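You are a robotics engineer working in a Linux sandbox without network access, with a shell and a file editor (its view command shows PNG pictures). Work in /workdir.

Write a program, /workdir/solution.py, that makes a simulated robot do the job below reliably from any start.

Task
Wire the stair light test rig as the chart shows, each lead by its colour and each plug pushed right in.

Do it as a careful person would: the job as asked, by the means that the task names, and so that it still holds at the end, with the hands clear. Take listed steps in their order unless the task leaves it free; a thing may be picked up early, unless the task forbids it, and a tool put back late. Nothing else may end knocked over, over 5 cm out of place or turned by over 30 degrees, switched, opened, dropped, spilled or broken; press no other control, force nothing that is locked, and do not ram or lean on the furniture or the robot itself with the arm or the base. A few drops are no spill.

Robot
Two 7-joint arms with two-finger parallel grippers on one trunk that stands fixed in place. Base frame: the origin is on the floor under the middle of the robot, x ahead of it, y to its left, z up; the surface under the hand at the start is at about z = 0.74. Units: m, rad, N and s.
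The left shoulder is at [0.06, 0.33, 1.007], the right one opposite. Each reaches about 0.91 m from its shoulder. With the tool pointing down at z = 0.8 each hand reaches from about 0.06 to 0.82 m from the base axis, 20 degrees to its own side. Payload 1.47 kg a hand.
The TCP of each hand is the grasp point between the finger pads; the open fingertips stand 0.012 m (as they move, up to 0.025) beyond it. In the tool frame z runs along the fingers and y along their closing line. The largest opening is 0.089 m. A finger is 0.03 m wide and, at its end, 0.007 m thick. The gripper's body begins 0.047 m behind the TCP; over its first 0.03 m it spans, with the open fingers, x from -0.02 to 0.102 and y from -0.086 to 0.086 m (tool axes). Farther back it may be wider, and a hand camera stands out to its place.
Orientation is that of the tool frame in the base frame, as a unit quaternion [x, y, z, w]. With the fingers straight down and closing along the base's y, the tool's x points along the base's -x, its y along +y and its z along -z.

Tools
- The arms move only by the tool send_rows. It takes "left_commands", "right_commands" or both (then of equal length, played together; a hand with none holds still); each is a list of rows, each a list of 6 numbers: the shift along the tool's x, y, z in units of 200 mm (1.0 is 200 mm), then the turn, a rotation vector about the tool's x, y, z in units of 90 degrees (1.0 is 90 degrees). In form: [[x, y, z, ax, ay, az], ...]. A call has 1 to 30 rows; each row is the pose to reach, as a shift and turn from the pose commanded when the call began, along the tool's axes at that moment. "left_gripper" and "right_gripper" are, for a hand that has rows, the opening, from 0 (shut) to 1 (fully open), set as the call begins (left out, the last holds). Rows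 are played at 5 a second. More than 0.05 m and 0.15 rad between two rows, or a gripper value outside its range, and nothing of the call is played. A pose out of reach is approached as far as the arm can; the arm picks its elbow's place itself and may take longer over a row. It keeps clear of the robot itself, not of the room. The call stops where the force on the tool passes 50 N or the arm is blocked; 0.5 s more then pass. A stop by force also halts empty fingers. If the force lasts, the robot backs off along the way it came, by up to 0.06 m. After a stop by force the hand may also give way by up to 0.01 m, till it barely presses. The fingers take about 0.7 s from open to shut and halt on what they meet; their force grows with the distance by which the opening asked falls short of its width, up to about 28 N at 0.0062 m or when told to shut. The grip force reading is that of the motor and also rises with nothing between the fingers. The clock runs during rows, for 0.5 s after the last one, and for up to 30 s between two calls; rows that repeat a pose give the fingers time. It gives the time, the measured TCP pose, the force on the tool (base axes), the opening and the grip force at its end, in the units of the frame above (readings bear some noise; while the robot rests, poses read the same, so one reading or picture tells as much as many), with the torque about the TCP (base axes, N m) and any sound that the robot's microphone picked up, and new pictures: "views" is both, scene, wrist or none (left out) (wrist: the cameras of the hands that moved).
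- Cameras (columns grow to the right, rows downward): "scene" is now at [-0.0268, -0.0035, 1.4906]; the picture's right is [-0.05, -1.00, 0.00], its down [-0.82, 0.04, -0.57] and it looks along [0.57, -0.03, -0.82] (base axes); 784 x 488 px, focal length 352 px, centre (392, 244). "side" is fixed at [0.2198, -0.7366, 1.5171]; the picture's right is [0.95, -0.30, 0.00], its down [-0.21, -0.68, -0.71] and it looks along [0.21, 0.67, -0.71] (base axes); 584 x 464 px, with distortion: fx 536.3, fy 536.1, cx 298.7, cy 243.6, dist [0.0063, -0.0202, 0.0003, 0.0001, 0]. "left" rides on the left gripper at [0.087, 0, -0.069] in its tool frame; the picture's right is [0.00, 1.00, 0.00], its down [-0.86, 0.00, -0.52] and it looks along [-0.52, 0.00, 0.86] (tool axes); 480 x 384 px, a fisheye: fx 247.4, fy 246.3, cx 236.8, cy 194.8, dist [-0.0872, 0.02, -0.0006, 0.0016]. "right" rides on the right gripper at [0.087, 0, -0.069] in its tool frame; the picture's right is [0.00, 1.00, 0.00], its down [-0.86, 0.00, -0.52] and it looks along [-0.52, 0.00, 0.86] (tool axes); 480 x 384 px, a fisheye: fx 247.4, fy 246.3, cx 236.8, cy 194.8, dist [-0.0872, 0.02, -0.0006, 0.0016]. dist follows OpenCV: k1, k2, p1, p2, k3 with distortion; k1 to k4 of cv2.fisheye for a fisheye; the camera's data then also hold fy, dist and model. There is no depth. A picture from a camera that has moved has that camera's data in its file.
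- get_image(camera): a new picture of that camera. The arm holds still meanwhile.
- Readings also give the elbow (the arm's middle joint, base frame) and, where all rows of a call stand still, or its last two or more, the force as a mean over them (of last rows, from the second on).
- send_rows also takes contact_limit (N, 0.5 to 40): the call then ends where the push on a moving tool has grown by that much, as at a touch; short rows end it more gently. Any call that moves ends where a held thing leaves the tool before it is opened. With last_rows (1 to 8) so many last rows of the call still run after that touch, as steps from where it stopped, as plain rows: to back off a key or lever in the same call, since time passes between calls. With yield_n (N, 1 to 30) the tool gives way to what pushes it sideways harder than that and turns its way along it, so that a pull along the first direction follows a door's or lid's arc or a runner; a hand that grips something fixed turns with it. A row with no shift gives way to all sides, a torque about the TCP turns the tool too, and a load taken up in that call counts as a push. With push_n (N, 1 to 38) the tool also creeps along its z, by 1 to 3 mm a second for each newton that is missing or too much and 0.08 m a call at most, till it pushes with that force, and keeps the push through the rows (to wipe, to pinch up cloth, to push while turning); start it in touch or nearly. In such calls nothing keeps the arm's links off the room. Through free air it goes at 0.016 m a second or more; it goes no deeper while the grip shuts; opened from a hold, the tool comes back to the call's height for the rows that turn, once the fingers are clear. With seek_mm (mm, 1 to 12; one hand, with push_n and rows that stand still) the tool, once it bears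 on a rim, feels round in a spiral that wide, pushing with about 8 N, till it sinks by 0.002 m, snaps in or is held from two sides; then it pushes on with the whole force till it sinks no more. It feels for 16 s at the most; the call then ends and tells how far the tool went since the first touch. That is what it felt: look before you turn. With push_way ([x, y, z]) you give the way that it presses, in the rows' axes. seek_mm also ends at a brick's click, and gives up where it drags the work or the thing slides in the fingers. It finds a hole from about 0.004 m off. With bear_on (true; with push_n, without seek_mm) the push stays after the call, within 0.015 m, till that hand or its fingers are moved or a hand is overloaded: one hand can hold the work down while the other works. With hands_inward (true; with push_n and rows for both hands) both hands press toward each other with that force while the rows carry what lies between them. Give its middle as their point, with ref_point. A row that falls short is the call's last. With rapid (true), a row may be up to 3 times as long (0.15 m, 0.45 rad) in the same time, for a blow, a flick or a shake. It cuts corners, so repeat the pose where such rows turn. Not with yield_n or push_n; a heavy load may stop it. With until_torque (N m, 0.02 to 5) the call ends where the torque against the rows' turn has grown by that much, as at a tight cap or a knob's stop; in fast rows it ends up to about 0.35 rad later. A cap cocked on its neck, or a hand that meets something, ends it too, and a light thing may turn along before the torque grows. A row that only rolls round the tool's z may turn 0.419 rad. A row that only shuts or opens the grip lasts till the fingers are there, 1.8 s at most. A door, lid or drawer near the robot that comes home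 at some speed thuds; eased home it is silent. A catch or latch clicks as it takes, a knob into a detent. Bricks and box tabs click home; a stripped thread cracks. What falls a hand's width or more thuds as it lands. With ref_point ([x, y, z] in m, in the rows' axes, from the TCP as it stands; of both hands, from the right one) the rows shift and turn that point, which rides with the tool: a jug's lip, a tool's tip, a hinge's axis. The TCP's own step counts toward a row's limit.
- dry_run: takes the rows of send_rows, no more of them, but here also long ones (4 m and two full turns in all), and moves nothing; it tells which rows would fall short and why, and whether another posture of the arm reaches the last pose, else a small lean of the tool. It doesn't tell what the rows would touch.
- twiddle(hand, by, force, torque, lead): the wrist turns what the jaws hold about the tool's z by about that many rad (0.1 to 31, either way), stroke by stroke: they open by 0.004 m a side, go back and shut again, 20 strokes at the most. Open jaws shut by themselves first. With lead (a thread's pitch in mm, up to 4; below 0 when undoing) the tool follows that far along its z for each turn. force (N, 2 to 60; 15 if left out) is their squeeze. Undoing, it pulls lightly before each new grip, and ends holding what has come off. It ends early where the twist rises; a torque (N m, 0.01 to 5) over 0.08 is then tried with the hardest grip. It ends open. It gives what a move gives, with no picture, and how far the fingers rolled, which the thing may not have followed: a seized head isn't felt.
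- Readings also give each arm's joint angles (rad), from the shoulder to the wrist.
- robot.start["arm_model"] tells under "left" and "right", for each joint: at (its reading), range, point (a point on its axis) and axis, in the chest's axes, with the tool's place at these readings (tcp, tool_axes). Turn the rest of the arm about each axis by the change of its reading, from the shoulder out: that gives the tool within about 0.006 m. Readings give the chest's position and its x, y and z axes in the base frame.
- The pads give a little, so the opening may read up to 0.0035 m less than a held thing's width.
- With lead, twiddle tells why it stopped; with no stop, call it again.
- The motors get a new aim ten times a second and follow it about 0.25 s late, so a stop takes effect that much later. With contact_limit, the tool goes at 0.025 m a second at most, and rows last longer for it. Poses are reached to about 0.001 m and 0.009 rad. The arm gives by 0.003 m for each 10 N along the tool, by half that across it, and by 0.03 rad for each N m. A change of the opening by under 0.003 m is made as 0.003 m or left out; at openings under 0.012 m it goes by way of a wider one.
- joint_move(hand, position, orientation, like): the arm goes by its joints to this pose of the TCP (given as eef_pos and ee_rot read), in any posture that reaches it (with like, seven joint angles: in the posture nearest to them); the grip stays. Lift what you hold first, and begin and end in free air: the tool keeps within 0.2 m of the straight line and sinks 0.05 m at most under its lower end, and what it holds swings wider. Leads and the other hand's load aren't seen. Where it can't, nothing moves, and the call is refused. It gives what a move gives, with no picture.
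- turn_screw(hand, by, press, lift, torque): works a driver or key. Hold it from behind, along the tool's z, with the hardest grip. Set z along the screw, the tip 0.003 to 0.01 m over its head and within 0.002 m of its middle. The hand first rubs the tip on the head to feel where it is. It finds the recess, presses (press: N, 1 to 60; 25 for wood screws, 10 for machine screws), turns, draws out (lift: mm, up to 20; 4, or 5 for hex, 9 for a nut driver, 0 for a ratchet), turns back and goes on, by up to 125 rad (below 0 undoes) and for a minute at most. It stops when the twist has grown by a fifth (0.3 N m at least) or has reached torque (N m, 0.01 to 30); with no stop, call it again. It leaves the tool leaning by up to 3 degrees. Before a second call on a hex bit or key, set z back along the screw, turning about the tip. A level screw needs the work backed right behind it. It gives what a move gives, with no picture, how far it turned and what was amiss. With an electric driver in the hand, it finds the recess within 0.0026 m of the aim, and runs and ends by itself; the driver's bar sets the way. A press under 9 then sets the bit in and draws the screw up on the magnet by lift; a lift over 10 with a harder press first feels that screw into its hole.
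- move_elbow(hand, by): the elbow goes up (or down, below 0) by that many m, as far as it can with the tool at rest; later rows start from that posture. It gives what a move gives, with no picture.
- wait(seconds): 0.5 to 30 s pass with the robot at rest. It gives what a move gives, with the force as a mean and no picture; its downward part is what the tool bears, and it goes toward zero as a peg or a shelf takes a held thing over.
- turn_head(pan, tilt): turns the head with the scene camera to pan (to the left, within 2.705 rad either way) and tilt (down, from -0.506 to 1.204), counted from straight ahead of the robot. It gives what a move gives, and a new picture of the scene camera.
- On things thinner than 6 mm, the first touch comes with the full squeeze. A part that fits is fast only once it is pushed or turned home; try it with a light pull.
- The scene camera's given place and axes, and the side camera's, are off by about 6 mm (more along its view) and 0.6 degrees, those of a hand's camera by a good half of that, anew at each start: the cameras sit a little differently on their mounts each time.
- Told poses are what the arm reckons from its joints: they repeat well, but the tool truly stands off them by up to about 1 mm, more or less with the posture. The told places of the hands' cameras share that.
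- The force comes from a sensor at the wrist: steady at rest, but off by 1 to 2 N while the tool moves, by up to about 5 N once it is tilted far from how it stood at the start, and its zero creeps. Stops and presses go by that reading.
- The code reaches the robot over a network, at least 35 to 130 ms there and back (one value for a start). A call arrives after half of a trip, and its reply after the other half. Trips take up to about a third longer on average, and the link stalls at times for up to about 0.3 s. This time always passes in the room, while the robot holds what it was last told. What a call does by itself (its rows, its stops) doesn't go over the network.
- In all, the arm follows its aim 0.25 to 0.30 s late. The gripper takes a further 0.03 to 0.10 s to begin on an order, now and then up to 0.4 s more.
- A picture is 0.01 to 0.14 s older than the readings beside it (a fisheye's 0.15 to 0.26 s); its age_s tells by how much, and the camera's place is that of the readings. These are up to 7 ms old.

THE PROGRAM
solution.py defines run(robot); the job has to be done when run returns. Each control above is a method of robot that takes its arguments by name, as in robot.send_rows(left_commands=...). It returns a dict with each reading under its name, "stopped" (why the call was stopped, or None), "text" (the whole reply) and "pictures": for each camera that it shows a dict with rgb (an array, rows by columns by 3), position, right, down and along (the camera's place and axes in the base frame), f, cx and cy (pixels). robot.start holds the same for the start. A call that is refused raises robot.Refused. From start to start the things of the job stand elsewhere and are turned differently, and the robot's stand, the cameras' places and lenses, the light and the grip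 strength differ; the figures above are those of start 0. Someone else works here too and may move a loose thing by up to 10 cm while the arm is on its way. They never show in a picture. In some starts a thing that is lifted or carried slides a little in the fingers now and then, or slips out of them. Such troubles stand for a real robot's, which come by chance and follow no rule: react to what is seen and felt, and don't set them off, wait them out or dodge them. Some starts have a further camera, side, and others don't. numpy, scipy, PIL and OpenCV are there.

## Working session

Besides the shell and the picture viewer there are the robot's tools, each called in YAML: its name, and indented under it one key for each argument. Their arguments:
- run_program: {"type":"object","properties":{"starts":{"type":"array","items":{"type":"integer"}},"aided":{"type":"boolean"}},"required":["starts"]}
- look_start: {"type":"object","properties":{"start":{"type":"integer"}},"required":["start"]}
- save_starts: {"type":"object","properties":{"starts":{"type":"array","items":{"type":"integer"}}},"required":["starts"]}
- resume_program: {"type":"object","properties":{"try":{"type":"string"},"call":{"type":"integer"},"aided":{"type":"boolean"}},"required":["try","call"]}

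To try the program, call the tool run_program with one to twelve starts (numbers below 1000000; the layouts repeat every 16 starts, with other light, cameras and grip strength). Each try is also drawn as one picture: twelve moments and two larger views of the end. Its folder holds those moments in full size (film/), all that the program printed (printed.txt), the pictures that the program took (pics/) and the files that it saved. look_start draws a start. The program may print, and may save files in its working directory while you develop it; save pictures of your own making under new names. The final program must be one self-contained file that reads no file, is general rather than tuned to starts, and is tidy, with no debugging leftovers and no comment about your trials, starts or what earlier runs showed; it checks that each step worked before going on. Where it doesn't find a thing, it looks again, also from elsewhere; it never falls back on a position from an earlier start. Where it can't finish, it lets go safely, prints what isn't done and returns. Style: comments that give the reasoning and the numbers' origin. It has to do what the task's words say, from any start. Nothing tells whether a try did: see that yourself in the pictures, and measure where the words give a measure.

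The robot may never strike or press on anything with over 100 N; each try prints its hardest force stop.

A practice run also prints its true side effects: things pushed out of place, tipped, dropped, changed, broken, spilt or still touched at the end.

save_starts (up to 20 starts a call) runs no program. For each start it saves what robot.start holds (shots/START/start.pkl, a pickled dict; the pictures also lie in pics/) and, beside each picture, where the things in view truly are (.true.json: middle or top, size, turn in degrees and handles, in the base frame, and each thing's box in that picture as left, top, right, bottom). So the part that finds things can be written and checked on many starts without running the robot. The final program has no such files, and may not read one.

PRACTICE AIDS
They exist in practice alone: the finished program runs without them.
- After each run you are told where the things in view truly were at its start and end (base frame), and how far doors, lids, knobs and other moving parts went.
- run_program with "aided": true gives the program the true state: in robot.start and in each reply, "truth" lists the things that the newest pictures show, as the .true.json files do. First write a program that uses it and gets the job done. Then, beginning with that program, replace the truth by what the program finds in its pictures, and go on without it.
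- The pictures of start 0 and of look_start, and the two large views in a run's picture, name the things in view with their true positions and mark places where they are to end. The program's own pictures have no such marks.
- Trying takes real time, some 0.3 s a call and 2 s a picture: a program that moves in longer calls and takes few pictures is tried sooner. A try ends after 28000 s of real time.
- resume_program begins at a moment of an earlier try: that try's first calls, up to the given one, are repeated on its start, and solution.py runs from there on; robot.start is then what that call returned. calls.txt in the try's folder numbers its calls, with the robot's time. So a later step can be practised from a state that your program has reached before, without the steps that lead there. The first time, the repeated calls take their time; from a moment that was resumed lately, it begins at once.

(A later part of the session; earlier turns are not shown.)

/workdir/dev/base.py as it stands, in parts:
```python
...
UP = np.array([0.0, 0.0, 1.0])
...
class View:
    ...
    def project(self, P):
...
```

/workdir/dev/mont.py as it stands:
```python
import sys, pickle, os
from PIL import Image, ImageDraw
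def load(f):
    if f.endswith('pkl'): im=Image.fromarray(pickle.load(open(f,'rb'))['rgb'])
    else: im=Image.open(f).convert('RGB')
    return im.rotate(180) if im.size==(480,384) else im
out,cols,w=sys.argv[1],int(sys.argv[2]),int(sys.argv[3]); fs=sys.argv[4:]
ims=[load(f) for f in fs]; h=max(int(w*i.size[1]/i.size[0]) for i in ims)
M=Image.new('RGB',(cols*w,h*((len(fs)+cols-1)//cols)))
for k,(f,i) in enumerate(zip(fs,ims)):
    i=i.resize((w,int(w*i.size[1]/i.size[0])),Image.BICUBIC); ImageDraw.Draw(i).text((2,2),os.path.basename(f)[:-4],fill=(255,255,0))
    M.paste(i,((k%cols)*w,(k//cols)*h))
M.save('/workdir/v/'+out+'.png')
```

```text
'red lead', 'centre': [0.473, 0.09, 0.751], 'corners': [[0.398, 0.103, 0.75], [0.397, 0.073, 0.75], [0.564, 0.067, 0.755], [0.565, 0.111, 0.755]], 'top_z': 0.755}, {'name': 'red plug', 'centre': [0.592, 0.11, 0.755], 'size': [0.014, 0.014, 0.058], 'yaw': 89.0, 'tilt': 90, 'foot_top_z': [0.748, 0.762]}, {'name': 'red plug', 'centre': [0.591, 0.066, 0.755], 'size': [0.014, 0.014, 0.058], 'yaw': 89.0, 'tilt': 90, 'foot_top_z': [0.748, 0.762]}, {'name': 'yellow lead', 'centre': [0.476, 0.306, 0.751], 'corners': [[0.403, 0.322, 0.75], [0.4, 0.289, 0.75], [0.567, 0.283, 0.755], [0.567, 0.327, 0.755]], 'top_z': 0.755}, {'name': 'yellow plug', 'centre': [0.594, 0.326, 0.755], 'size': [0.014, 0.014, 0.058], 'yaw': 89.0, 'tilt': 90, 'foot_top_z': [0.748, 0.762]}, {'name': 'yellow plug', 'centre': [0.594, 0.282, 0.755], 'size': [0.014, 0.014, 0.058], 'yaw': 89.0, 'tilt': 90, 'foot_top_z': [0.748, 0.762]}, {'name': 'white lead', 'centre': [0.469, -0.234, 0.751], 'corners': [[0.394, -0.216, 0.75], [0.389, -0.248, 0.75], [0.56, -0.257, 0.755], [0.561, -0.213, 0.755]], 'top_z': 0.755}, {'name': 'white plug', 'centre': [0.588, -0.214, 0.755], 'size':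 [0.014, 0.014, 0.058], 'yaw': 89.0, 'tilt': 90, 'foot_top_z': [0.748, 0.762]}, {'name': 'white plug', 'centre': [0.587, -0.258, 0.755], 'size': [0.014, 0.014, 0.058], 'yaw': 89.0, 'tilt': 90, 'foot_top_z': [0.748, 0.762]}, {'name': 'blue lead', 'centre': [0.471, -0.018, 0.751], 'corners': [[0.396, 0.001, 0.75], [0.395, -0.036, 0.75], [0.563, -0.041, 0.755], [0.563, 0.003, 0.755]], 'top_z': 0.755}, {'name': 'blue plug', 'centre': [0.59, 0.002, 0.755], 'size': [0.014, 0.014, 0.058], 'yaw': 89.0, 'tilt': 90, 'foot_top_z': [0.748, 0.762]}, {'name': 'blue plug', 'centre': [0.59, -0.042, 0.755], 'size': [0.014, 0.014, 0.058], 'yaw': 89.0, 'tilt': 90, 'foot_top_z': [0.748, 0.762]}, {'name': 'green lead', 'centre': [0.467, -0.342, 0.751], 'corners': [[0.393, -0.324, 0.75], [0.387, -0.356, 0.75], [0.559, -0.365, 0.755], [0.559, -0.321, 0.755]], 'top_z': 0.755}, {'name': 'green plug', 'centre': [0.586, -0.322, 0.755], 'size': [0.014, 0.014, 0.058], 'yaw': 89.0, 'tilt': 90, 'foot_top_z': [0.748, 0.762]}, {'name': 'green plug', 'centre': [0.586, -0.366, 0.755], 'size': [0.014, 0.014, 0.058], 'yaw': 89.0, 'tilt': 90, 'foot_top_z': [0.748, 0.762]}, {'name': 'orange lead', 'centre': [0.474, 0.198, 0.751], 'corners': [[0.402, 0.214, 0.75], [0.398, 0.181, 0.75], [0.565, 0.175, 0.755], [0.566, 0.219, 0.755]], 'top_z': 0.755}], 'pictures': {}}

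start 11: the program ran to its end; ended at 19 s after 25 calls; force stops 0; side effects: none; picture: runs/004_start11/film.png
truly, at the start (base frame, m): red lead middle [0.526, 0.178, 0.751]; red plug middle [0.644, 0.2, 0.755], turned 90.0 degrees; red plug middle [0.644, 0.156, 0.755], turned 90.0 degrees; yellow lead middle [0.526, 0.394, 0.751]; yellow plug middle [0.644, 0.416, 0.755], turned 90.0 degrees; yellow plug middle [0.644, 0.372, 0.755], turned 90.0 degrees; white lead middle [0.525, -0.146, 0.751]; white plug middle [0.644, -0.124, 0.755], turned 90.0 degrees; white plug middle [0.644, -0.168, 0.755], turned 90.0 degrees; blue lead middle [0.525, 0.07, 0.751]; blue plug middle [0.644, 0.092, 0.755], turned 90.0 degrees; blue plug middle [0.644, 0.048, 0.755], turned 90.0 degrees; green lead middle [0.525, -0.254, 0.751]; green plug middle [0.644, -0.232, 0.755], turned 90.0 degrees; green plug middle [0.644, -0.276, 0.755], turned 90.0 degrees; orange lead middle [0.526, 0.286, 0.751]
truly, at the end (base frame, m): red lead middle [0.526, 0.178, 0.751]; red plug middle [0.644, 0.2, 0.755], turned 90.0 degrees; red plug middle [0.644, 0.156, 0.755], turned 90.0 degrees; yellow lead middle [0.526, 0.394, 0.751]; yellow plug middle [0.644, 0.416, 0.755], turned 90.0 degrees; yellow plug middle [0.644, 0.372, 0.755], turned 90.0 degrees; white lead middle [0.525, -0.146, 0.751]; white plug middle [0.644, -0.124, 0.755], turned 90.0 degrees; white plug middle [0.644, -0.168, 0.755], turned 90.0 degrees; blue lead middle [0.525, 0.07, 0.751]; blue plug middle [0.644, 0.092, 0.755], turned 90.0 degrees; blue plug middle [0.644, 0.048, 0.755], turned 90.0 degrees; green lead middle [0.525, -0.254, 0.751]; green plug middle [0.644, -0.232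, 0.755], turned 90.0 degrees; green plug middle [0.644, -0.276, 0.755], turned 90.0 degrees; orange lead middle [0.526, 0.286, 0.751]
[{'name': 'red lead', 'centre': [0.526, 0.178, 0.751], 'corners': [[0.45, 0.19, 0.75], [0.45, 0.16, 0.75], [0.617, 0.156, 0.755], [0.617, 0.2, 0.755]], 'top_z': 0.755}, {'name': 'red plug', 'centre': [0.644, 0.2, 0.755], 'size': [0.014, 0.014, 0.058], 'yaw': 90.0, 'tilt': 90, 'foot_top_z': [0.748, 0.762]}, {'name': 'red plug', 'centre': [0.644, 0.156, 0.755], 'size': [0.014, 0.014, 0.058], 'yaw': 90.0, 'tilt': 90, 'foot_top_z': [0.748, 0.762]}, {'name': 'yellow lead', 'centre': [0.526, 0.394, 0.751], 'corners': [[0.453, 0.409, 0.75], [0.45, 0.376, 0.75], [0.617, 0.372, 0.755], [0.617, 0.416, 0.755]], 'top_z': 0.755}, {'name': 'yellow plug', 'centre': [0.644, 0.416, 0.755], 'size': [0.014, 0.014, 0.058], 'yaw': 90.0, 'tilt': 90, 'foot_top_z': [0.748, 0.762]}, {'name': 'yellow plug', 'centre': [0.644, 0.372, 0.755], 'size': [0.014, 0.014, 0.058], 'yaw': 90.0, 'tilt': 90, 'foot_top_z': [0.748, 0.762]}, {'name': 'white lead', 'centre': [0.525, -0.146, 0.751], 'corners': [[0.451, -0.129, 0.75], [0.446, -0.16, 0.75], [0.617, -0.168, 0.755], [0.617, -0.124, 0.755]], 'top_z': 0.755}, {'name': 'white plug', 'centre': [0.644, -0.124, 0.755], 'size': [0.014, 0.014, 0.058], 'yaw': 90.0, 'tilt': 90, 'foot_top_z': [0.748, 0.762]}, {'name': 'white plug', 'centre': [0.644, -0.168, 0.755], 'size': [0.014, 0.014, 0.058], 'yaw': 90.0, 'tilt': 90, 'foot_top_z': [0.748, 0.762]}, {'name': 'blue lead', 'centre': [0.525, 0.07, 0.751], 'corners': [[0.45, 0.088, 0.75], [0.449, 0.052, 0.75], [0.617, 0.048, 0.755], [0.617, 0.092, 0.755]], 'top_z': 0.755}, {'name': 'blue plug', 'centre': [0.644, 0.092, 0.755], 'size': [0.014, 0.014, 0.058], 'yaw': 90.0, 'tilt': 90, 'foot_top_z':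 [0.748, 0.762]}, {'name': 'blue plug', 'centre': [0.644, 0.048, 0.755], 'size': [0.014, 0.014, 0.058], 'yaw': 90.0, 'tilt': 90, 'foot_top_z': [0.748, 0.762]}, {'name': 'green lead', 'centre': [0.525, -0.254, 0.751], 'corners': [[0.451, -0.237, 0.75], [0.446, -0.268, 0.75], [0.617, -0.276, 0.755], [0.617, -0.232, 0.755]], 'top_z': 0.755}, {'name': 'green plug', 'centre': [0.644, -0.232, 0.755], 'size': [0.014, 0.014, 0.058], 'yaw': 90.0, 'tilt': 90, 'foot_top_z': [0.748, 0.762]}, {'name': 'green plug', 'centre': [0.644, -0.276, 0.755], 'size': [0.014, 0.014, 0.058], 'yaw': 90.0, 'tilt': 90, 'foot_top_z': [0.748, 0.762]}, {'name': 'orange lead', 'centre': [0.526, 0.286, 0.751], 'corners': [[0.453, 0.301, 0.75], [0.45, 0.268, 0.75], [0.617, 0.264, 0.755], [0.617, 0.308, 0.755]], 'top_z': 0.755}], 'pictures': {}}

start 12: the program ran to its end; ended at 19 s after 25 calls; force stops 0; side effects: none; picture: runs/004_start12/film.png
truly, at the start (base frame, m): red lead middle [0.388, 0.033, 0.751]; red plug middle [0.507, 0.053, 0.755], turned 89.0 degrees; red plug middle [0.506, 0.009, 0.755], turned 89.0 degrees; yellow lead middle [0.393, 0.249, 0.751]; yellow plug middle [0.511, 0.269, 0.755], turned 89.0 degrees; yellow plug middle [0.51, 0.225, 0.755], turned 89.0 degrees; white lead middle [0.382, -0.291, 0.751]; white plug middle [0.501, -0.271, 0.755], turned 89.0 degrees; white plug middle [0.5, -0.315, 0.755], turned 89.0 degrees; blue lead middle [0.386, -0.075, 0.751]; blue plug middle [0.505, -0.055, 0.755], turned 89.0 degrees; blue plug middle [0.504, -0.099, 0.755], turned 89.0 degrees; green lead middle [0.38, -0.399, 0.751]; green plug middle [0.499, -0.379, 0.755], turned 89.0 degrees; green plug middle [0.498, -0.423, 0.755],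 turned 89.0 degrees; orange lead middle [0.391, 0.141, 0.751]
truly, at the end (base frame, m): red lead middle [0.388, 0.033, 0.751]; red plug middle [0.507, 0.053, 0.755], turned 89.0 degrees; red plug middle [0.506, 0.009, 0.755], turned 89.0 degrees; yellow lead middle [0.393, 0.249, 0.751]; yellow plug middle [0.511, 0.269, 0.755], turned 89.0 degrees; yellow plug middle [0.51, 0.225, 0.755], turned 89.0 degrees; white lead middle [0.382, -0.291, 0.751]; white plug middle [0.501, -0.271, 0.755], turned 89.0 degrees; white plug middle [0.5, -0.315, 0.755], turned 89.0 degrees; blue lead middle [0.386, -0.075, 0.751]; blue plug middle [0.505, -0.055, 0.755], turned 89.0 degrees; blue plug middle [0.504, -0.099, 0.755], turned 89.0 degrees; green lead middle [0.38, -0.399, 0.751]; green plug middle [0.499, -0.379, 0.755], turned 89.0 degrees; green plug middle [0.498, -0.423, 0.755], turned 89.0 degrees; orange lead middle [0.391, 0.141, 0.751]
red lead', 'centre': [0.388, 0.033, 0.751], 'corners': [[0.313, 0.046, 0.75], [0.313, 0.017, 0.75], [0.479, 0.009, 0.755], [0.48, 0.053, 0.755]], 'top_z': 0.755}, {'name': 'red plug', 'centre': [0.507, 0.053, 0.755], 'size': [0.014, 0.014, 0.058], 'yaw': 89.0, 'tilt': 90, 'foot_top_z': [0.748, 0.762]}, {'name': 'red plug', 'centre': [0.506, 0.009, 0.755], 'size': [0.014, 0.014, 0.058], 'yaw': 89.0, 'tilt': 90, 'foot_top_z': [0.748, 0.762]}, {'name': 'yellow lead', 'centre': [0.393, 0.249, 0.751], 'corners': [[0.32, 0.265, 0.75], [0.317, 0.233, 0.75], [0.483, 0.225, 0.755], [0.484, 0.269, 0.755]], 'top_z': 0.755}, {'name': 'yellow plug', 'centre': [0.511, 0.269, 0.755], 'size': [0.014, 0.014, 0.058], 'yaw': 89.0, 'tilt': 90, 'foot_top_z': [0.748, 0.762]}, {'name': 'yellow plug', 'centre': [0.51, 0.225, 0.755], 'size': [0.014, 0.014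, 0.058], 'yaw': 89.0, 'tilt': 90, 'foot_top_z': [0.748, 0.762]}, {'name': 'white lead', 'centre': [0.382, -0.291, 0.751], 'corners': [[0.308, -0.272, 0.75], [0.302, -0.304, 0.75], [0.473, -0.315, 0.755], [0.474, -0.271, 0.755]], 'top_z': 0.755}, {'name': 'white plug', 'centre': [0.501, -0.271, 0.755], 'size': [0.014, 0.014, 0.058], 'yaw': 89.0, 'tilt': 90, 'foot_top_z': [0.748, 0.762]}, {'name': 'white plug', 'centre': [0.5, -0.315, 0.755], 'size': [0.014, 0.014, 0.058], 'yaw': 89.0, 'tilt': 90, 'foot_top_z': [0.748, 0.762]}, {'name': 'blue lead', 'centre': [0.386, -0.075, 0.751], 'corners': [[0.307, -0.059, 0.75], [0.314, -0.096, 0.75], [0.477, -0.099, 0.755], [0.478, -0.055, 0.755]], 'top_z': 0.755}, {'name': 'blue plug', 'centre': [0.505, -0.055, 0.755], 'size': [0.014, 0.014, 0.058], 'yaw': 89.0, 'tilt': 90, 'foot_top_z': [0.748, 0.762]}, {'name': 'blue plug', 'centre': [0.504, -0.099, 0.755], 'size': [0.014, 0.014, 0.058], 'yaw': 89.0, 'tilt': 90, 'foot_top_z': [0.748, 0.762]}, {'name': 'green lead', 'centre': [0.38, -0.399, 0.751], 'corners': [[0.306, -0.38, 0.75], [0.3, -0.412, 0.75], [0.471, -0.423, 0.755], [0.472, -0.379, 0.755]], 'top_z': 0.755}, {'name': 'green plug', 'centre': [0.499, -0.379, 0.755], 'size': [0.014, 0.014, 0.058], 'yaw': 89.0, 'tilt': 90, 'foot_top_z': [0.748, 0.762]}, {'name': 'green plug', 'centre': [0.498, -0.423, 0.755], 'size': [0.014, 0.014, 0.058], 'yaw': 89.0, 'tilt': 90, 'foot_top_z': [0.748, 0.762]}, {'name': 'orange lead', 'centre': [0.391, 0.141, 0.751], 'corners': [[0.318, 0.157, 0.75], [0.315, 0.125, 0.75], [0.481, 0.117, 0.755], [0.482, 0.161, 0.755]], 'top_z': 0.755}], 'pictures': {}}

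start 13: the program ran to its end; ended at 20 s after 25 calls; force stops 0; side effects: none; picture: runs/004_start13/film.png
truly, at the start (base frame, m): red lead middle [0.419, 0.187, 0.751]; red plug middle [0.537, 0.21, 0.755], turned 90.0 degrees; red plug middle [0.537, 0.166, 0.755], turned 90.0 degrees; yellow lead middle [0.419, 0.404, 0.751]; yellow plug middle [0.537, 0.426, 0.755], turned 90.0 degrees; yellow plug middle [0.537, 0.382, 0.755], turned 90.0 degrees; white lead middle [0.419, -0.136, 0.751]; white plug middle [0.537, -0.114, 0.755], turned 90.0 degrees; white plug middle [0.537, -0.158, 0.755], turned 90.0 degrees; blue lead middle [0.419, 0.08, 0.751]; blue plug middle [0.537, 0.102, 0.755], turned 90.0 degrees; blue plug middle [0.537, 0.058, 0.755], turned 90.0 degrees; green lead middle [0.419, -0.244, 0.751]; green plug middle [0.537, -0.222, 0.755], turned 90.0 degrees; green plug middle [0.537, -0.266, 0.755], turned 90.0 degrees; orange lead middle [0.419, 0.296, 0.751]
truly, at the end (base frame, m): red lead middle [0.419, 0.187, 0.751]; red plug middle [0.537, 0.21, 0.755], turned 90.0 degrees; red plug middle [0.537, 0.166, 0.755], turned 90.0 degrees; yellow lead middle [0.419, 0.404, 0.751]; yellow plug middle [0.537, 0.426, 0.755], turned 90.0 degrees; yellow plug middle [0.537, 0.382, 0.755], turned 90.0 degrees; white lead middle [0.419, -0.136, 0.751]; white plug middle [0.537, -0.114, 0.755], turned 90.0 degrees; white plug middle [0.537, -0.158, 0.755], turned 90.0 degrees; blue lead middle [0.419, 0.08, 0.751]; blue plug middle [0.537, 0.102, 0.755], turned 90.0 degrees; blue plug middle [0.537, 0.058, 0.755], turned 90.0 degrees; green lead middle [0.419, -0.244, 0.751]; green plug middle [0.537, -0.222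, 0.755], turned 90.0 degrees; green plug middle [0.537, -0.266, 0.755], turned 90.0 degrees; orange lead middle [0.419, 0.296, 0.751]
': [{'name': 'red lead', 'centre': [0.419, 0.187, 0.751], 'corners': [[0.343, 0.199, 0.75], [0.343, 0.17, 0.75], [0.51, 0.166, 0.755], [0.51, 0.21, 0.755]], 'top_z': 0.755}, {'name': 'red plug', 'centre': [0.537, 0.21, 0.755], 'size': [0.014, 0.014, 0.058], 'yaw': 90.0, 'tilt': 90, 'foot_top_z': [0.748, 0.762]}, {'name': 'red plug', 'centre': [0.537, 0.166, 0.755], 'size': [0.014, 0.014, 0.058], 'yaw': 90.0, 'tilt': 90, 'foot_top_z': [0.748, 0.762]}, {'name': 'yellow lead', 'centre': [0.419, 0.404, 0.751], 'corners': [[0.346, 0.419, 0.75], [0.343, 0.386, 0.75], [0.51, 0.382, 0.755], [0.51, 0.426, 0.755]], 'top_z': 0.755}, {'name': 'yellow plug', 'centre': [0.537, 0.426, 0.755], 'size': [0.014, 0.014, 0.058], 'yaw': 90.0, 'tilt': 90, 'foot_top_z': [0.748, 0.762]}, {'name': 'yellow plug', 'centre': [0.537, 0.382, 0.755], 'size': [0.014, 0.014, 0.058], 'yaw': 90.0, 'tilt': 90, 'foot_top_z': [0.748, 0.762]}, {'name': 'white lead', 'centre': [0.419, -0.136, 0.751], 'corners': [[0.344, -0.119, 0.75], [0.339, -0.151, 0.75], [0.51, -0.158, 0.755], [0.51, -0.114, 0.755]], 'top_z': 0.755}, {'name': 'white plug', 'centre': [0.537, -0.114, 0.755], 'size': [0.014, 0.014, 0.058], 'yaw': 90.0, 'tilt': 90, 'foot_top_z': [0.748, 0.762]}, {'name': 'white plug', 'centre': [0.537, -0.158, 0.755], 'size': [0.014, 0.014, 0.058], 'yaw': 90.0, 'tilt': 90, 'foot_top_z': [0.748, 0.762]}, {'name': 'blue lead', 'centre': [0.419, 0.08, 0.751], 'corners': [[0.343, 0.097, 0.75], [0.343, 0.061, 0.75], [0.51, 0.058, 0.755], [0.51, 0.102, 0.755]], 'top_z': 0.755}, {'name': 'blue plug', 'centre': [0.537, 0.102, 0.755], 'size': [0.014, 0.014, 0.058], 'yaw': 90.0, 'tilt': 90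, 'foot_top_z': [0.748, 0.762]}, {'name': 'blue plug', 'centre': [0.537, 0.058, 0.755], 'size': [0.014, 0.014, 0.058], 'yaw': 90.0, 'tilt': 90, 'foot_top_z': [0.748, 0.762]}, {'name': 'green lead', 'centre': [0.419, -0.244, 0.751], 'corners': [[0.344, -0.227, 0.75], [0.339, -0.259, 0.75], [0.51, -0.266, 0.755], [0.51, -0.222, 0.755]], 'top_z': 0.755}, {'name': 'green plug', 'centre': [0.537, -0.222, 0.755], 'size': [0.014, 0.014, 0.058], 'yaw': 90.0, 'tilt': 90, 'foot_top_z': [0.748, 0.762]}, {'name': 'green plug', 'centre': [0.537, -0.266, 0.755], 'size': [0.014, 0.014, 0.058], 'yaw': 90.0, 'tilt': 90, 'foot_top_z': [0.748, 0.762]}, {'name': 'orange lead', 'centre': [0.419, 0.296, 0.751], 'corners': [[0.346, 0.311, 0.75], [0.343, 0.278, 0.75], [0.51, 0.274, 0.755], [0.51, 0.318, 0.755]], 'top_z': 0.755}], 'pictures': {}}

start 15: the program ran to its end; ended at 18 s after 25 calls; force stops 0; side effects: none; picture: runs/004_start15/film.png
truly, at the start (base frame, m): red lead middle [0.393, 0.035, 0.751]; red plug middle [0.512, 0.053, 0.755], turned 88.0 degrees; red plug middle [0.511, 0.009, 0.755], turned 88.0 degrees; yellow lead middle [0.4, 0.251, 0.751]; yellow plug middle [0.519, 0.269, 0.755], turned 88.0 degrees; yellow plug middle [0.517, 0.225, 0.755], turned 88.0 degrees; white lead middle [0.382, -0.289, 0.751]; white plug middle [0.502, -0.271, 0.755], turned 88.0 degrees; white plug middle [0.5, -0.315, 0.755], turned 88.0 degrees; blue lead middle [0.389, -0.073, 0.751]; blue plug middle [0.508, -0.055, 0.755], turned 88.0 degrees; blue plug middle [0.507, -0.099, 0.755], turned 88.0 degrees; green lead middle [0.379, -0.397, 0.751]; green plug middle [0.498, -0.379, 0.755], turned 88.0 degrees; green plug middle [0.497, -0.423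, 0.755], turned 88.0 degrees; orange lead middle [0.396, 0.143, 0.751]
truly, at the end (base frame, m): red lead middle [0.393, 0.035, 0.751]; red plug middle [0.512, 0.053, 0.755], turned 88.0 degrees; red plug middle [0.511, 0.009, 0.755], turned 88.0 degrees; yellow lead middle [0.4, 0.251, 0.751]; yellow plug middle [0.519, 0.269, 0.755], turned 88.0 degrees; yellow plug middle [0.517, 0.225, 0.755], turned 88.0 degrees; white lead middle [0.382, -0.289, 0.751]; white plug middle [0.502, -0.271, 0.755], turned 88.0 degrees; white plug middle [0.5, -0.315, 0.755], turned 88.0 degrees; blue lead middle [0.389, -0.073, 0.751]; blue plug middle [0.508, -0.055, 0.755], turned 88.0 degrees; blue plug middle [0.507, -0.099, 0.755], turned 88.0 degrees; green lead middle [0.379, -0.397, 0.751]; green plug middle [0.498, -0.379, 0.755], turned 88.0 degrees; green plug middle [0.497, -0.423, 0.755], turned 88.0 degrees; orange lead middle [0.396, 0.143, 0.751]
': 'red lead', 'centre': [0.393, 0.035, 0.751], 'corners': [[0.315, 0.046, 0.75], [0.317, 0.019, 0.75], [0.484, 0.01, 0.755], [0.485, 0.054, 0.755]], 'top_z': 0.755}, {'name': 'red plug', 'centre': [0.512, 0.053, 0.755], 'size': [0.014, 0.014, 0.058], 'yaw': 88.0, 'tilt': 90, 'foot_top_z': [0.748, 0.762]}, {'name': 'red plug', 'centre': [0.511, 0.009, 0.755], 'size': [0.014, 0.014, 0.058], 'yaw': 88.0, 'tilt': 90, 'foot_top_z': [0.748, 0.762]}, {'name': 'yellow lead', 'centre': [0.4, 0.251, 0.751], 'corners': [[0.324, 0.235, 0.75], [0.49, 0.226, 0.755], [0.492, 0.27, 0.755], [0.327, 0.268, 0.75]], 'top_z': 0.755}, {'name': 'yellow plug', 'centre': [0.519, 0.269, 0.755], 'size': [0.014, 0.014, 0.058], 'yaw': 88.0, 'tilt': 90, 'foot_top_z': [0.748, 0.762]}, {'name': 'yellow plug', 'centre': [0.517, 0.225, 0.755], 'size':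 [0.014, 0.014, 0.058], 'yaw': 88.0, 'tilt': 90, 'foot_top_z': [0.748, 0.762]}, {'name': 'white lead', 'centre': [0.382, -0.289, 0.751], 'corners': [[0.302, -0.301, 0.75], [0.473, -0.314, 0.755], [0.475, -0.27, 0.755], [0.308, -0.27, 0.75]], 'top_z': 0.755}, {'name': 'white plug', 'centre': [0.502, -0.271, 0.755], 'size': [0.014, 0.014, 0.058], 'yaw': 88.0, 'tilt': 90, 'foot_top_z': [0.748, 0.762]}, {'name': 'white plug', 'centre': [0.5, -0.315, 0.755], 'size': [0.014, 0.014, 0.058], 'yaw': 88.0, 'tilt': 90, 'foot_top_z': [0.748, 0.762]}, {'name': 'blue lead', 'centre': [0.389, -0.073, 0.751], 'corners': [[0.311, -0.056, 0.75], [0.317, -0.093, 0.75], [0.48, -0.098, 0.755], [0.481, -0.054, 0.755]], 'top_z': 0.755}, {'name': 'blue plug', 'centre': [0.508, -0.055, 0.755], 'size': [0.014, 0.014, 0.058], 'yaw': 88.0, 'tilt': 90, 'foot_top_z': [0.748, 0.762]}, {'name': 'blue plug', 'centre': [0.507, -0.099, 0.755], 'size': [0.014, 0.014, 0.058], 'yaw': 88.0, 'tilt': 90, 'foot_top_z': [0.748, 0.762]}, {'name': 'green lead', 'centre': [0.379, -0.397, 0.751], 'corners': [[0.299, -0.409, 0.75], [0.47, -0.422, 0.755], [0.471, -0.378, 0.755], [0.305, -0.378, 0.75]], 'top_z': 0.755}, {'name': 'green plug', 'centre': [0.498, -0.379, 0.755], 'size': [0.014, 0.014, 0.058], 'yaw': 88.0, 'tilt': 90, 'foot_top_z': [0.748, 0.762]}, {'name': 'green plug', 'centre': [0.497, -0.423, 0.755], 'size': [0.014, 0.014, 0.058], 'yaw': 88.0, 'tilt': 90, 'foot_top_z': [0.748, 0.762]}, {'name': 'orange lead', 'centre': [0.396, 0.143, 0.751], 'corners': [[0.32, 0.127, 0.75], [0.487, 0.118, 0.755], [0.488, 0.162, 0.755], [0.324, 0.16, 0.75]], 'top_z': 0.755}], 'pictures': {}}
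```

```bash
cd /workdir; for d in runs/004_*; do echo $d $(stat -c %y $d/printed.txt | cut -c12-19) $(grep -o 'wall=[0-9.]*' $d/printed.txt | cut -c6- | python3 -c "import sys;print(round(sum(map(float,sys.stdin))))"); done; tail -3 runs/004_start1/printed.txt | sed "s/'truth.*//"; python3 - <<'E'
import re,glob,numpy as np
for f in sorted(glob.glob('runs/004_*/printed.txt')):
    for l in open(f):
        m=re.search(r'err=\[(.*?)\] rot=\[(.*?)\]',l)
        if m and (max(abs(float(x)) for x in m[1].split())>2.5 or 'stop=None' not in l): print(f[5:16],l[:230].strip())
E
python3 dev/mont.py a 4 390 runs/004_start{1,2,3,4,5,6,7,8,11,12,13,15}/s014*.pkl
```

```text
runs/004_start1 05:01:52 33
runs/004_start11 05:01:50 31
runs/004_start12 05:01:51 30
runs/004_start13 05:01:24 32
runs/004_start15 05:01:37 31
runs/004_start2 05:01:53 32
runs/004_start3 05:01:38 33
runs/004_start4 05:01:25 34
runs/004_start5 05:01:39 34
runs/004_start6 05:01:23 30
runs/004_start7 05:01:38 33
runs/004_start8 05:01:25 33
{'stopped': None, 'text': 'left hand would fall short: row 2, 3 (row 2: the arm would meet the other arm; short by 0.085 m and 0.0 rad; no clear posture reaches the last pose from here)', 'left hand would fall short': 'row 2, 3 (row 2: the arm would meet the other arm; short by 0.085 m and 0.0 rad; no clear posture reaches the last pose from here)', 
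{'stopped': None, 'text': 'left hand would fall short: row 2, 3 (row 2: joint 7 at its end (1 is at the shoulder); short by 0.0 m and 0.471 rad; another posture of the arm reaches the last pose)', 'left hand would fall short': 'row 2, 3 (row 2: joint 7 at its end (1 is at the shoulder); short by 0.0 m and 0.471 rad; another posture of the arm reaches the last pose)', 
{'stopped': None, 'text': 'every row is in reach', 'every row is in reach': '', 
004_start11 t=19.2 wall=2.1 right n=10 pos=[0.7564 0.0518 1.0881] err=[-18.6 -18.2 -19.9] rot=[-0.0024  0.0527  0.0051] F=[-0.8, -0.5, -1.9] w=0.0884 g=0.1 q=[0.489, 1.033, 0.525, 0.394, -0.864, 1.255, -2.423] stop=None
004_start13 t=19.4 wall=2.0 right n=10 pos=[0.6508 0.0628 1.088 ] err=[-17.2 -17.2 -20. ] rot=[-0.0012  0.0571  0.0026] F=[0.1, -0.3, 0.2] w=0.0889 g=0.0 q=[3.063, -0.977, -1.58, 1.255, -1.599, 1.503, -1.948] stop=None
004_start6/ t=7.1 wall=1.3 right n=6 pos=[ 0.6043 -0.3872  0.8827] err=[-0.7  2.8  4.7] rot=[0.0068 0.0106 0.036 ] F=[-0.2, -0.2, -0.2] w=0.0889 g=0.0 q=[1.803, -1.641, -1.3, 1.981, -1.545, 1.557, -3.067] stop=None
004_start6/ t=9.6 wall=1.4 right n=9 pos=[ 0.6179 -0.2984  0.862 ] err=[2.9 1.6 4. ] rot=[0.0207 0.009  0.0385] F=[0.0, -0.3, -0.1] w=0.0889 g=0.2 q=[2.157, -1.471, -1.393, 1.836, -1.569, 1.705, -1.751] stop=None
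004_start6/ t=11.5 wall=1.2 right n=6 pos=[ 0.6381 -0.2789  0.8609] err=[3.1 1.1 2.9] rot=[ 0.0248 -0.0039  0.0369] F=[0.0, -0.4, 0.2] w=0.0889 g=0.0 q=[1.843, -1.724, -1.464, 2.117, -1.787, 1.141, -2.171] stop=None
004_start6/ t=13.2 wall=1.1 right n=5 pos=[ 0.6364 -0.3233  0.8511] err=[1.4 0.7 3.1] rot=[0.0136 0.0172 0.0426] F=[0.0, -0.3, 0.2] w=0.0289 g=0.0 q=[2.028, -1.471, -1.454, 1.911, -1.621, 1.491, -2.288] stop=None
004_start6/ t=14.5 wall=0.8 right n=3 pos=[ 0.6391 -0.2587  0.8508] err=[4.1 1.3 2.8] rot=[0.0156 0.0172 0.0424] F=[0.1, -0.1, 0.0] w=0.0289 g=0.2 q=[2.171, -1.45, -1.466, 1.878, -1.627, 1.497, -2.178] stop=None
004_start6/ t=17.3 wall=1.8 right n=10 pos=[ 0.7892 -0.1345  1.1087] err=[14.2 -4.5  0.7] rot=[0.0306 0.0148 0.0314] F=[0.3, -0.3, -0.1] w=0.0885 g=0.1 q=[2.8, -1.141, -1.417, 1.098, -1.761, 1.435, -2.306] stop=None
```

View /workdir/v/a.png

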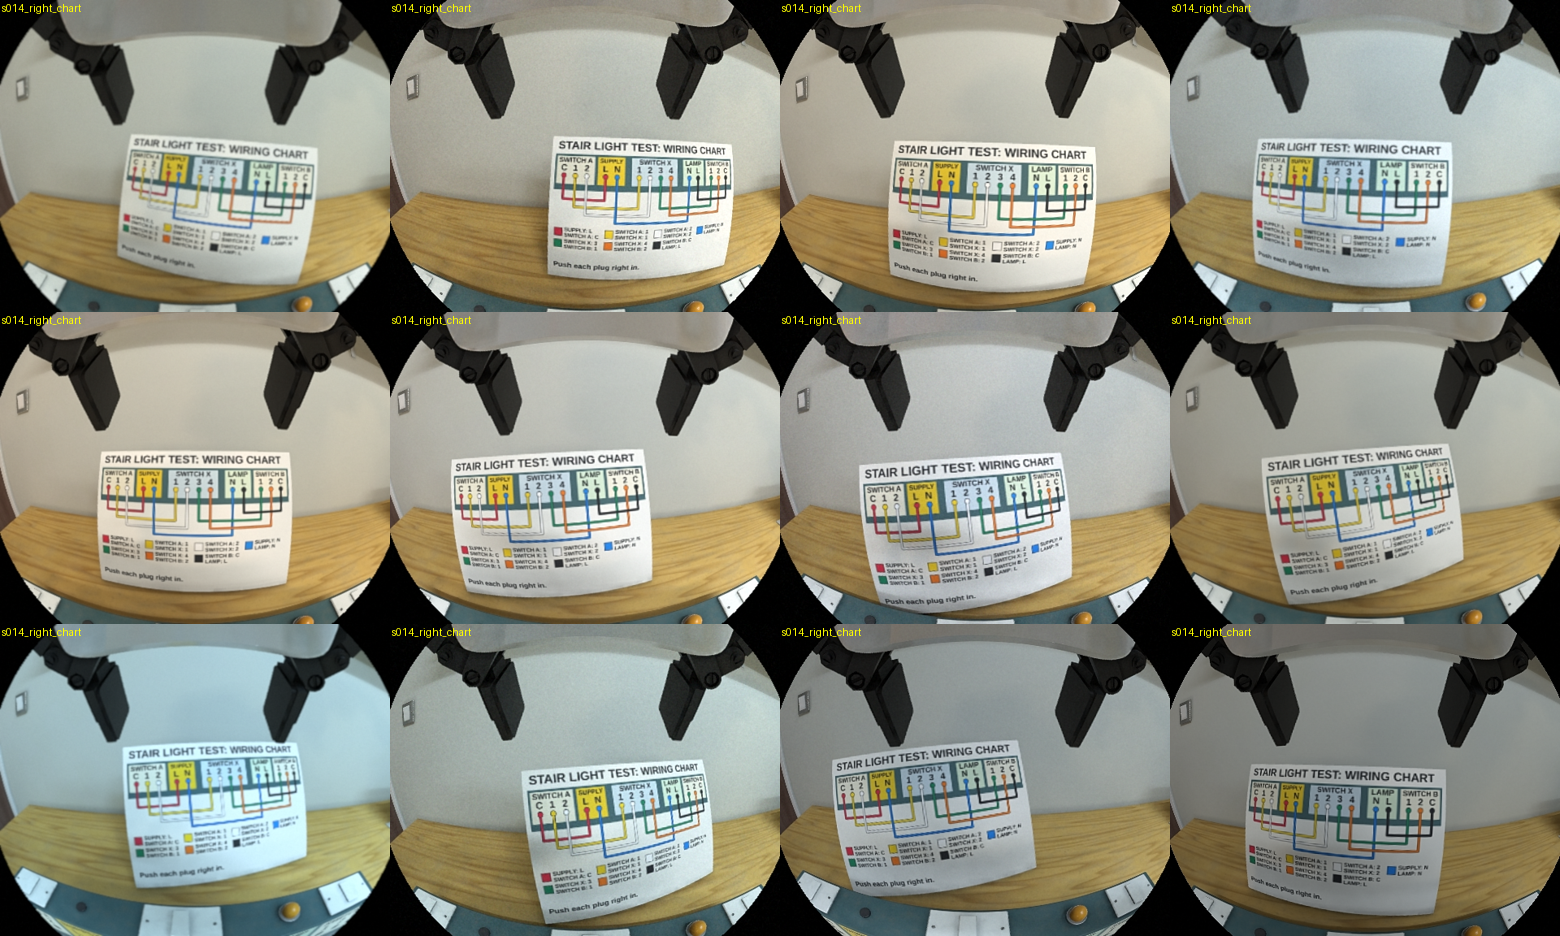

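```bash
cd /workdir/dev && cat > m2.py <<'E'
from base import *
import glob
from PIL import Image
def ortho(v,o,a,b,na,nb,res):
    g=o+np.arange(na)[None,:,None]*res*a+np.arange(nb)[:,None,None]*res*b
    uv=v.project(g).astype(np.float32)
    return cv2.remap(v.rgb,uv[...,0],uv[...,1],cv2.INTER_CUBIC)
v=View(pickle.load(open('../runs/004_start5/s014_right_chart.pkl','rb')))
t=0.42
n=np.array([np.cos(t),0,-np.sin(t)]);a=np.array([0,-1.,0]);b=np.cross(n,a)
im=ortho(v,v.pos+n-0.7*a-0.2*b,a,b,1400,620,0.001)
v=View(pickle.load(open('../runs/002_start0/s002_left_chart.pkl','rb')))
d=np.array([-2.5e-3,3.6e-3,4.1e-3,-5.5e-3,4.9e-3,2e-4]);v.pos=v.pos+v.R@d[:3]; v.R=v.R@Rot.from_rotvec(d[3:]).as_matrix()
im2=ortho(v,np.array([0.5645,-0.0795+0.35,0.878]),a,-UP,1400,280,0.0005)
im2[::20,::4]=255;im2[::4,::20]=255
Image.fromarray(np.vstack([im,im2])).save('../v/a.png')
E
python3 m2.py; cd ..; grep -h -o 't=[0-9.]* \|left n\|right n\|q=.*\]' runs/004_start{11,13}/printed.txt | paste - - - | sort -s -k2,2 | awk '{$1="";print}' | head -32
```

```text
 left n q=[0.988, -1.215, -0.857, 2.391, -0.913, 1.496, -2.714]
 left n q=[2.115, -0.796, -1.639, 1.798, -0.85, 1.325, -2.471]
 left n q=[1.827, -1.134, -1.583, 2.032, -1.203, 1.075, -3.06]
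 left n q=[2.279, -0.899, -1.808, 1.862, -1.112, 1.169, -1.782]
 left n q=[1.993, -1.105, -1.785, 2.107, -1.497, 0.564, -2.03]
 left n q=[2.159, -0.962, -1.794, 1.936, -1.258, 1.009, -2.271]
 left n q=[2.321, -0.963, -1.817, 1.881, -1.26, 1.04, -2.159]
 left n q=[1.728, -0.908, -1.473, 2.014, -1.08, 1.157, -2.525]
 left n q=[1.047, -1.274, -0.857, 2.382, -0.955, 1.564, -2.665]
 left n q=[1.691, -0.864, -1.274, 2.194, -0.873, 1.337, -2.356]
 left n q=[1.456, -1.196, -1.407, 2.412, -1.239, 1.1, -3.004]
 left n q=[1.908, -0.822, -1.552, 2.274, -1.112, 1.108, -1.665]
 left n q=[1.658, -1.073, -1.646, 2.477, -1.628, 0.559, -1.895]
 left n q=[1.794, -0.894, -1.576, 2.337, -1.293, 0.958, -2.152]
 left n q=[1.99, -0.86, -1.611, 2.292, -1.285, 0.969, -2.016]
 left n q=[1.325, -1.037, -1.183, 2.375, -1.098, 1.215, -2.482]
 right n q=[0.675, -0.927, -0.775, 2.428, -0.646, 1.239, -2.936]
 right n q=[1.094, 0.456, -0.881, 1.691, 0.37, 1.122, -3.019]
 right n q=[-0.862, 0.574, 1.162, 2.059, -0.695, 0.642, -3.061]
 right n q=[-0.209, 0.641, 0.785, 1.695, -0.686, 0.988, -1.796]
 right n q=[-0.398, 0.595, 0.735, 2.028, -1.044, 0.124, -1.901]
 right n q=[-0.37, 0.644, 0.853, 1.82, -0.838, 0.773, -2.236]
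 right n q=[-0.195, 0.714, 0.819, 1.691, -0.857, 0.846, -2.15]
 right n q=[0.489, 1.033, 0.525, 0.394, -0.864, 1.255, -2.423]
 right n q=[0.682, -0.929, -0.777, 2.421, -0.649, 1.248, -2.934]
 right n q=[1.196, 0.014, -0.733, 2.096, -0.012, 0.99, -2.672]
 right n q=[1.742, -0.353, -1.464, 2.456, -0.536, 0.489, -3.063]
 right n q=[2.765, -0.379, -2.173, 2.094, -0.613, 0.845, -1.674]
 right n q=[2.73, -0.332, -2.407, 2.3, -1.454, -0.007, -1.356]
 right n q=[2.529, -0.426, -2.037, 2.201, -0.85, 0.665, -2.063]
 right n q=[2.768, -0.515, -2.121, 2.065, -0.894, 0.759, -1.941]
 right n q=[3.063, -0.977, -1.58, 1.255, -1.599, 1.503, -1.948]
```

View /workdir/v/a.png

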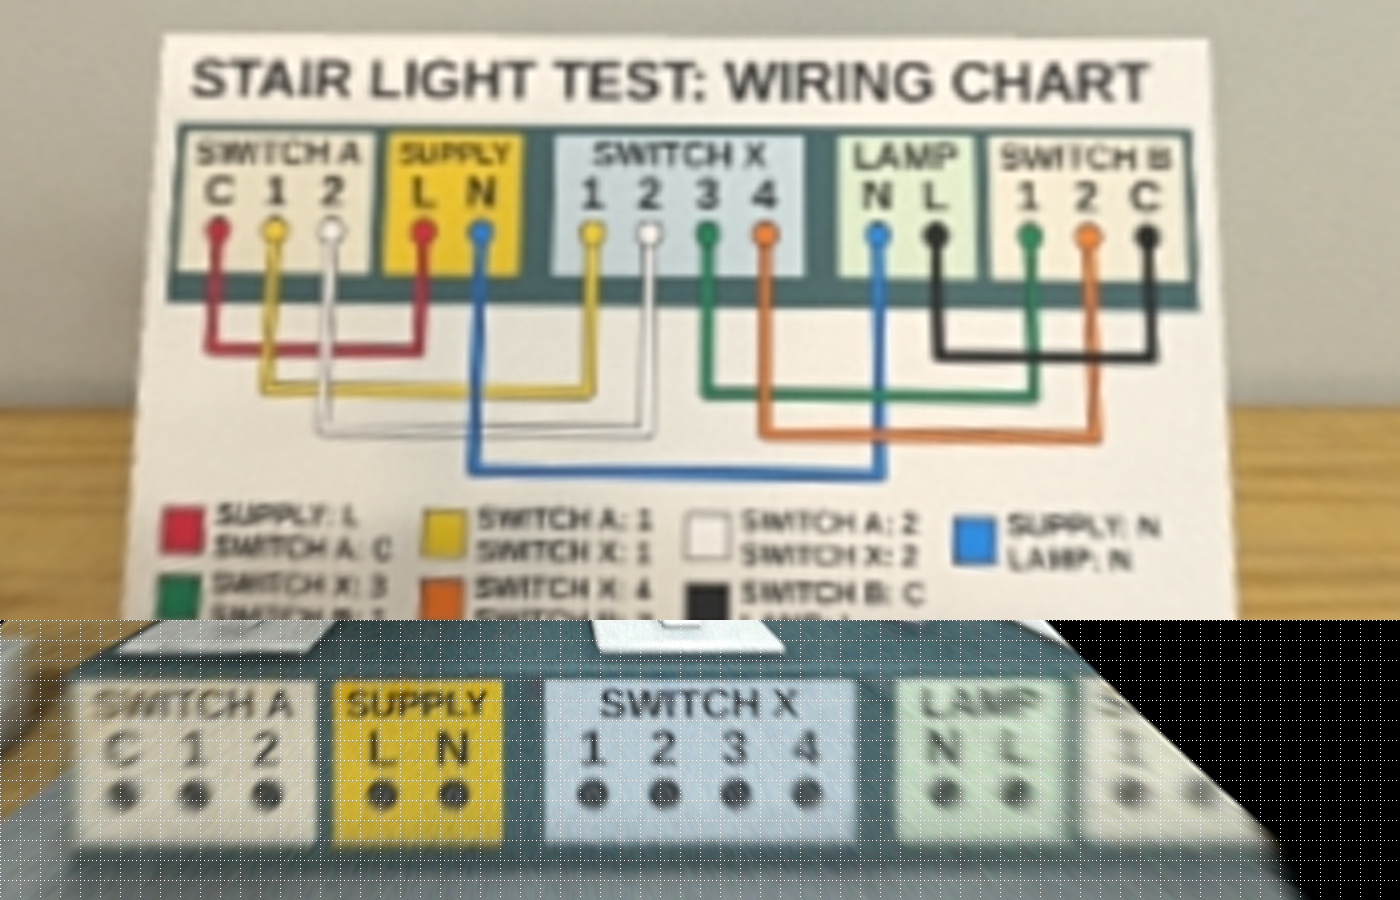

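```bash
cd /workdir && python3 dev/mont.py a 4 390 runs/004_start{1,2,3,4,5,6,7,8,11,12,13,15}/s011*.pkl
```

```text
(no output)
```

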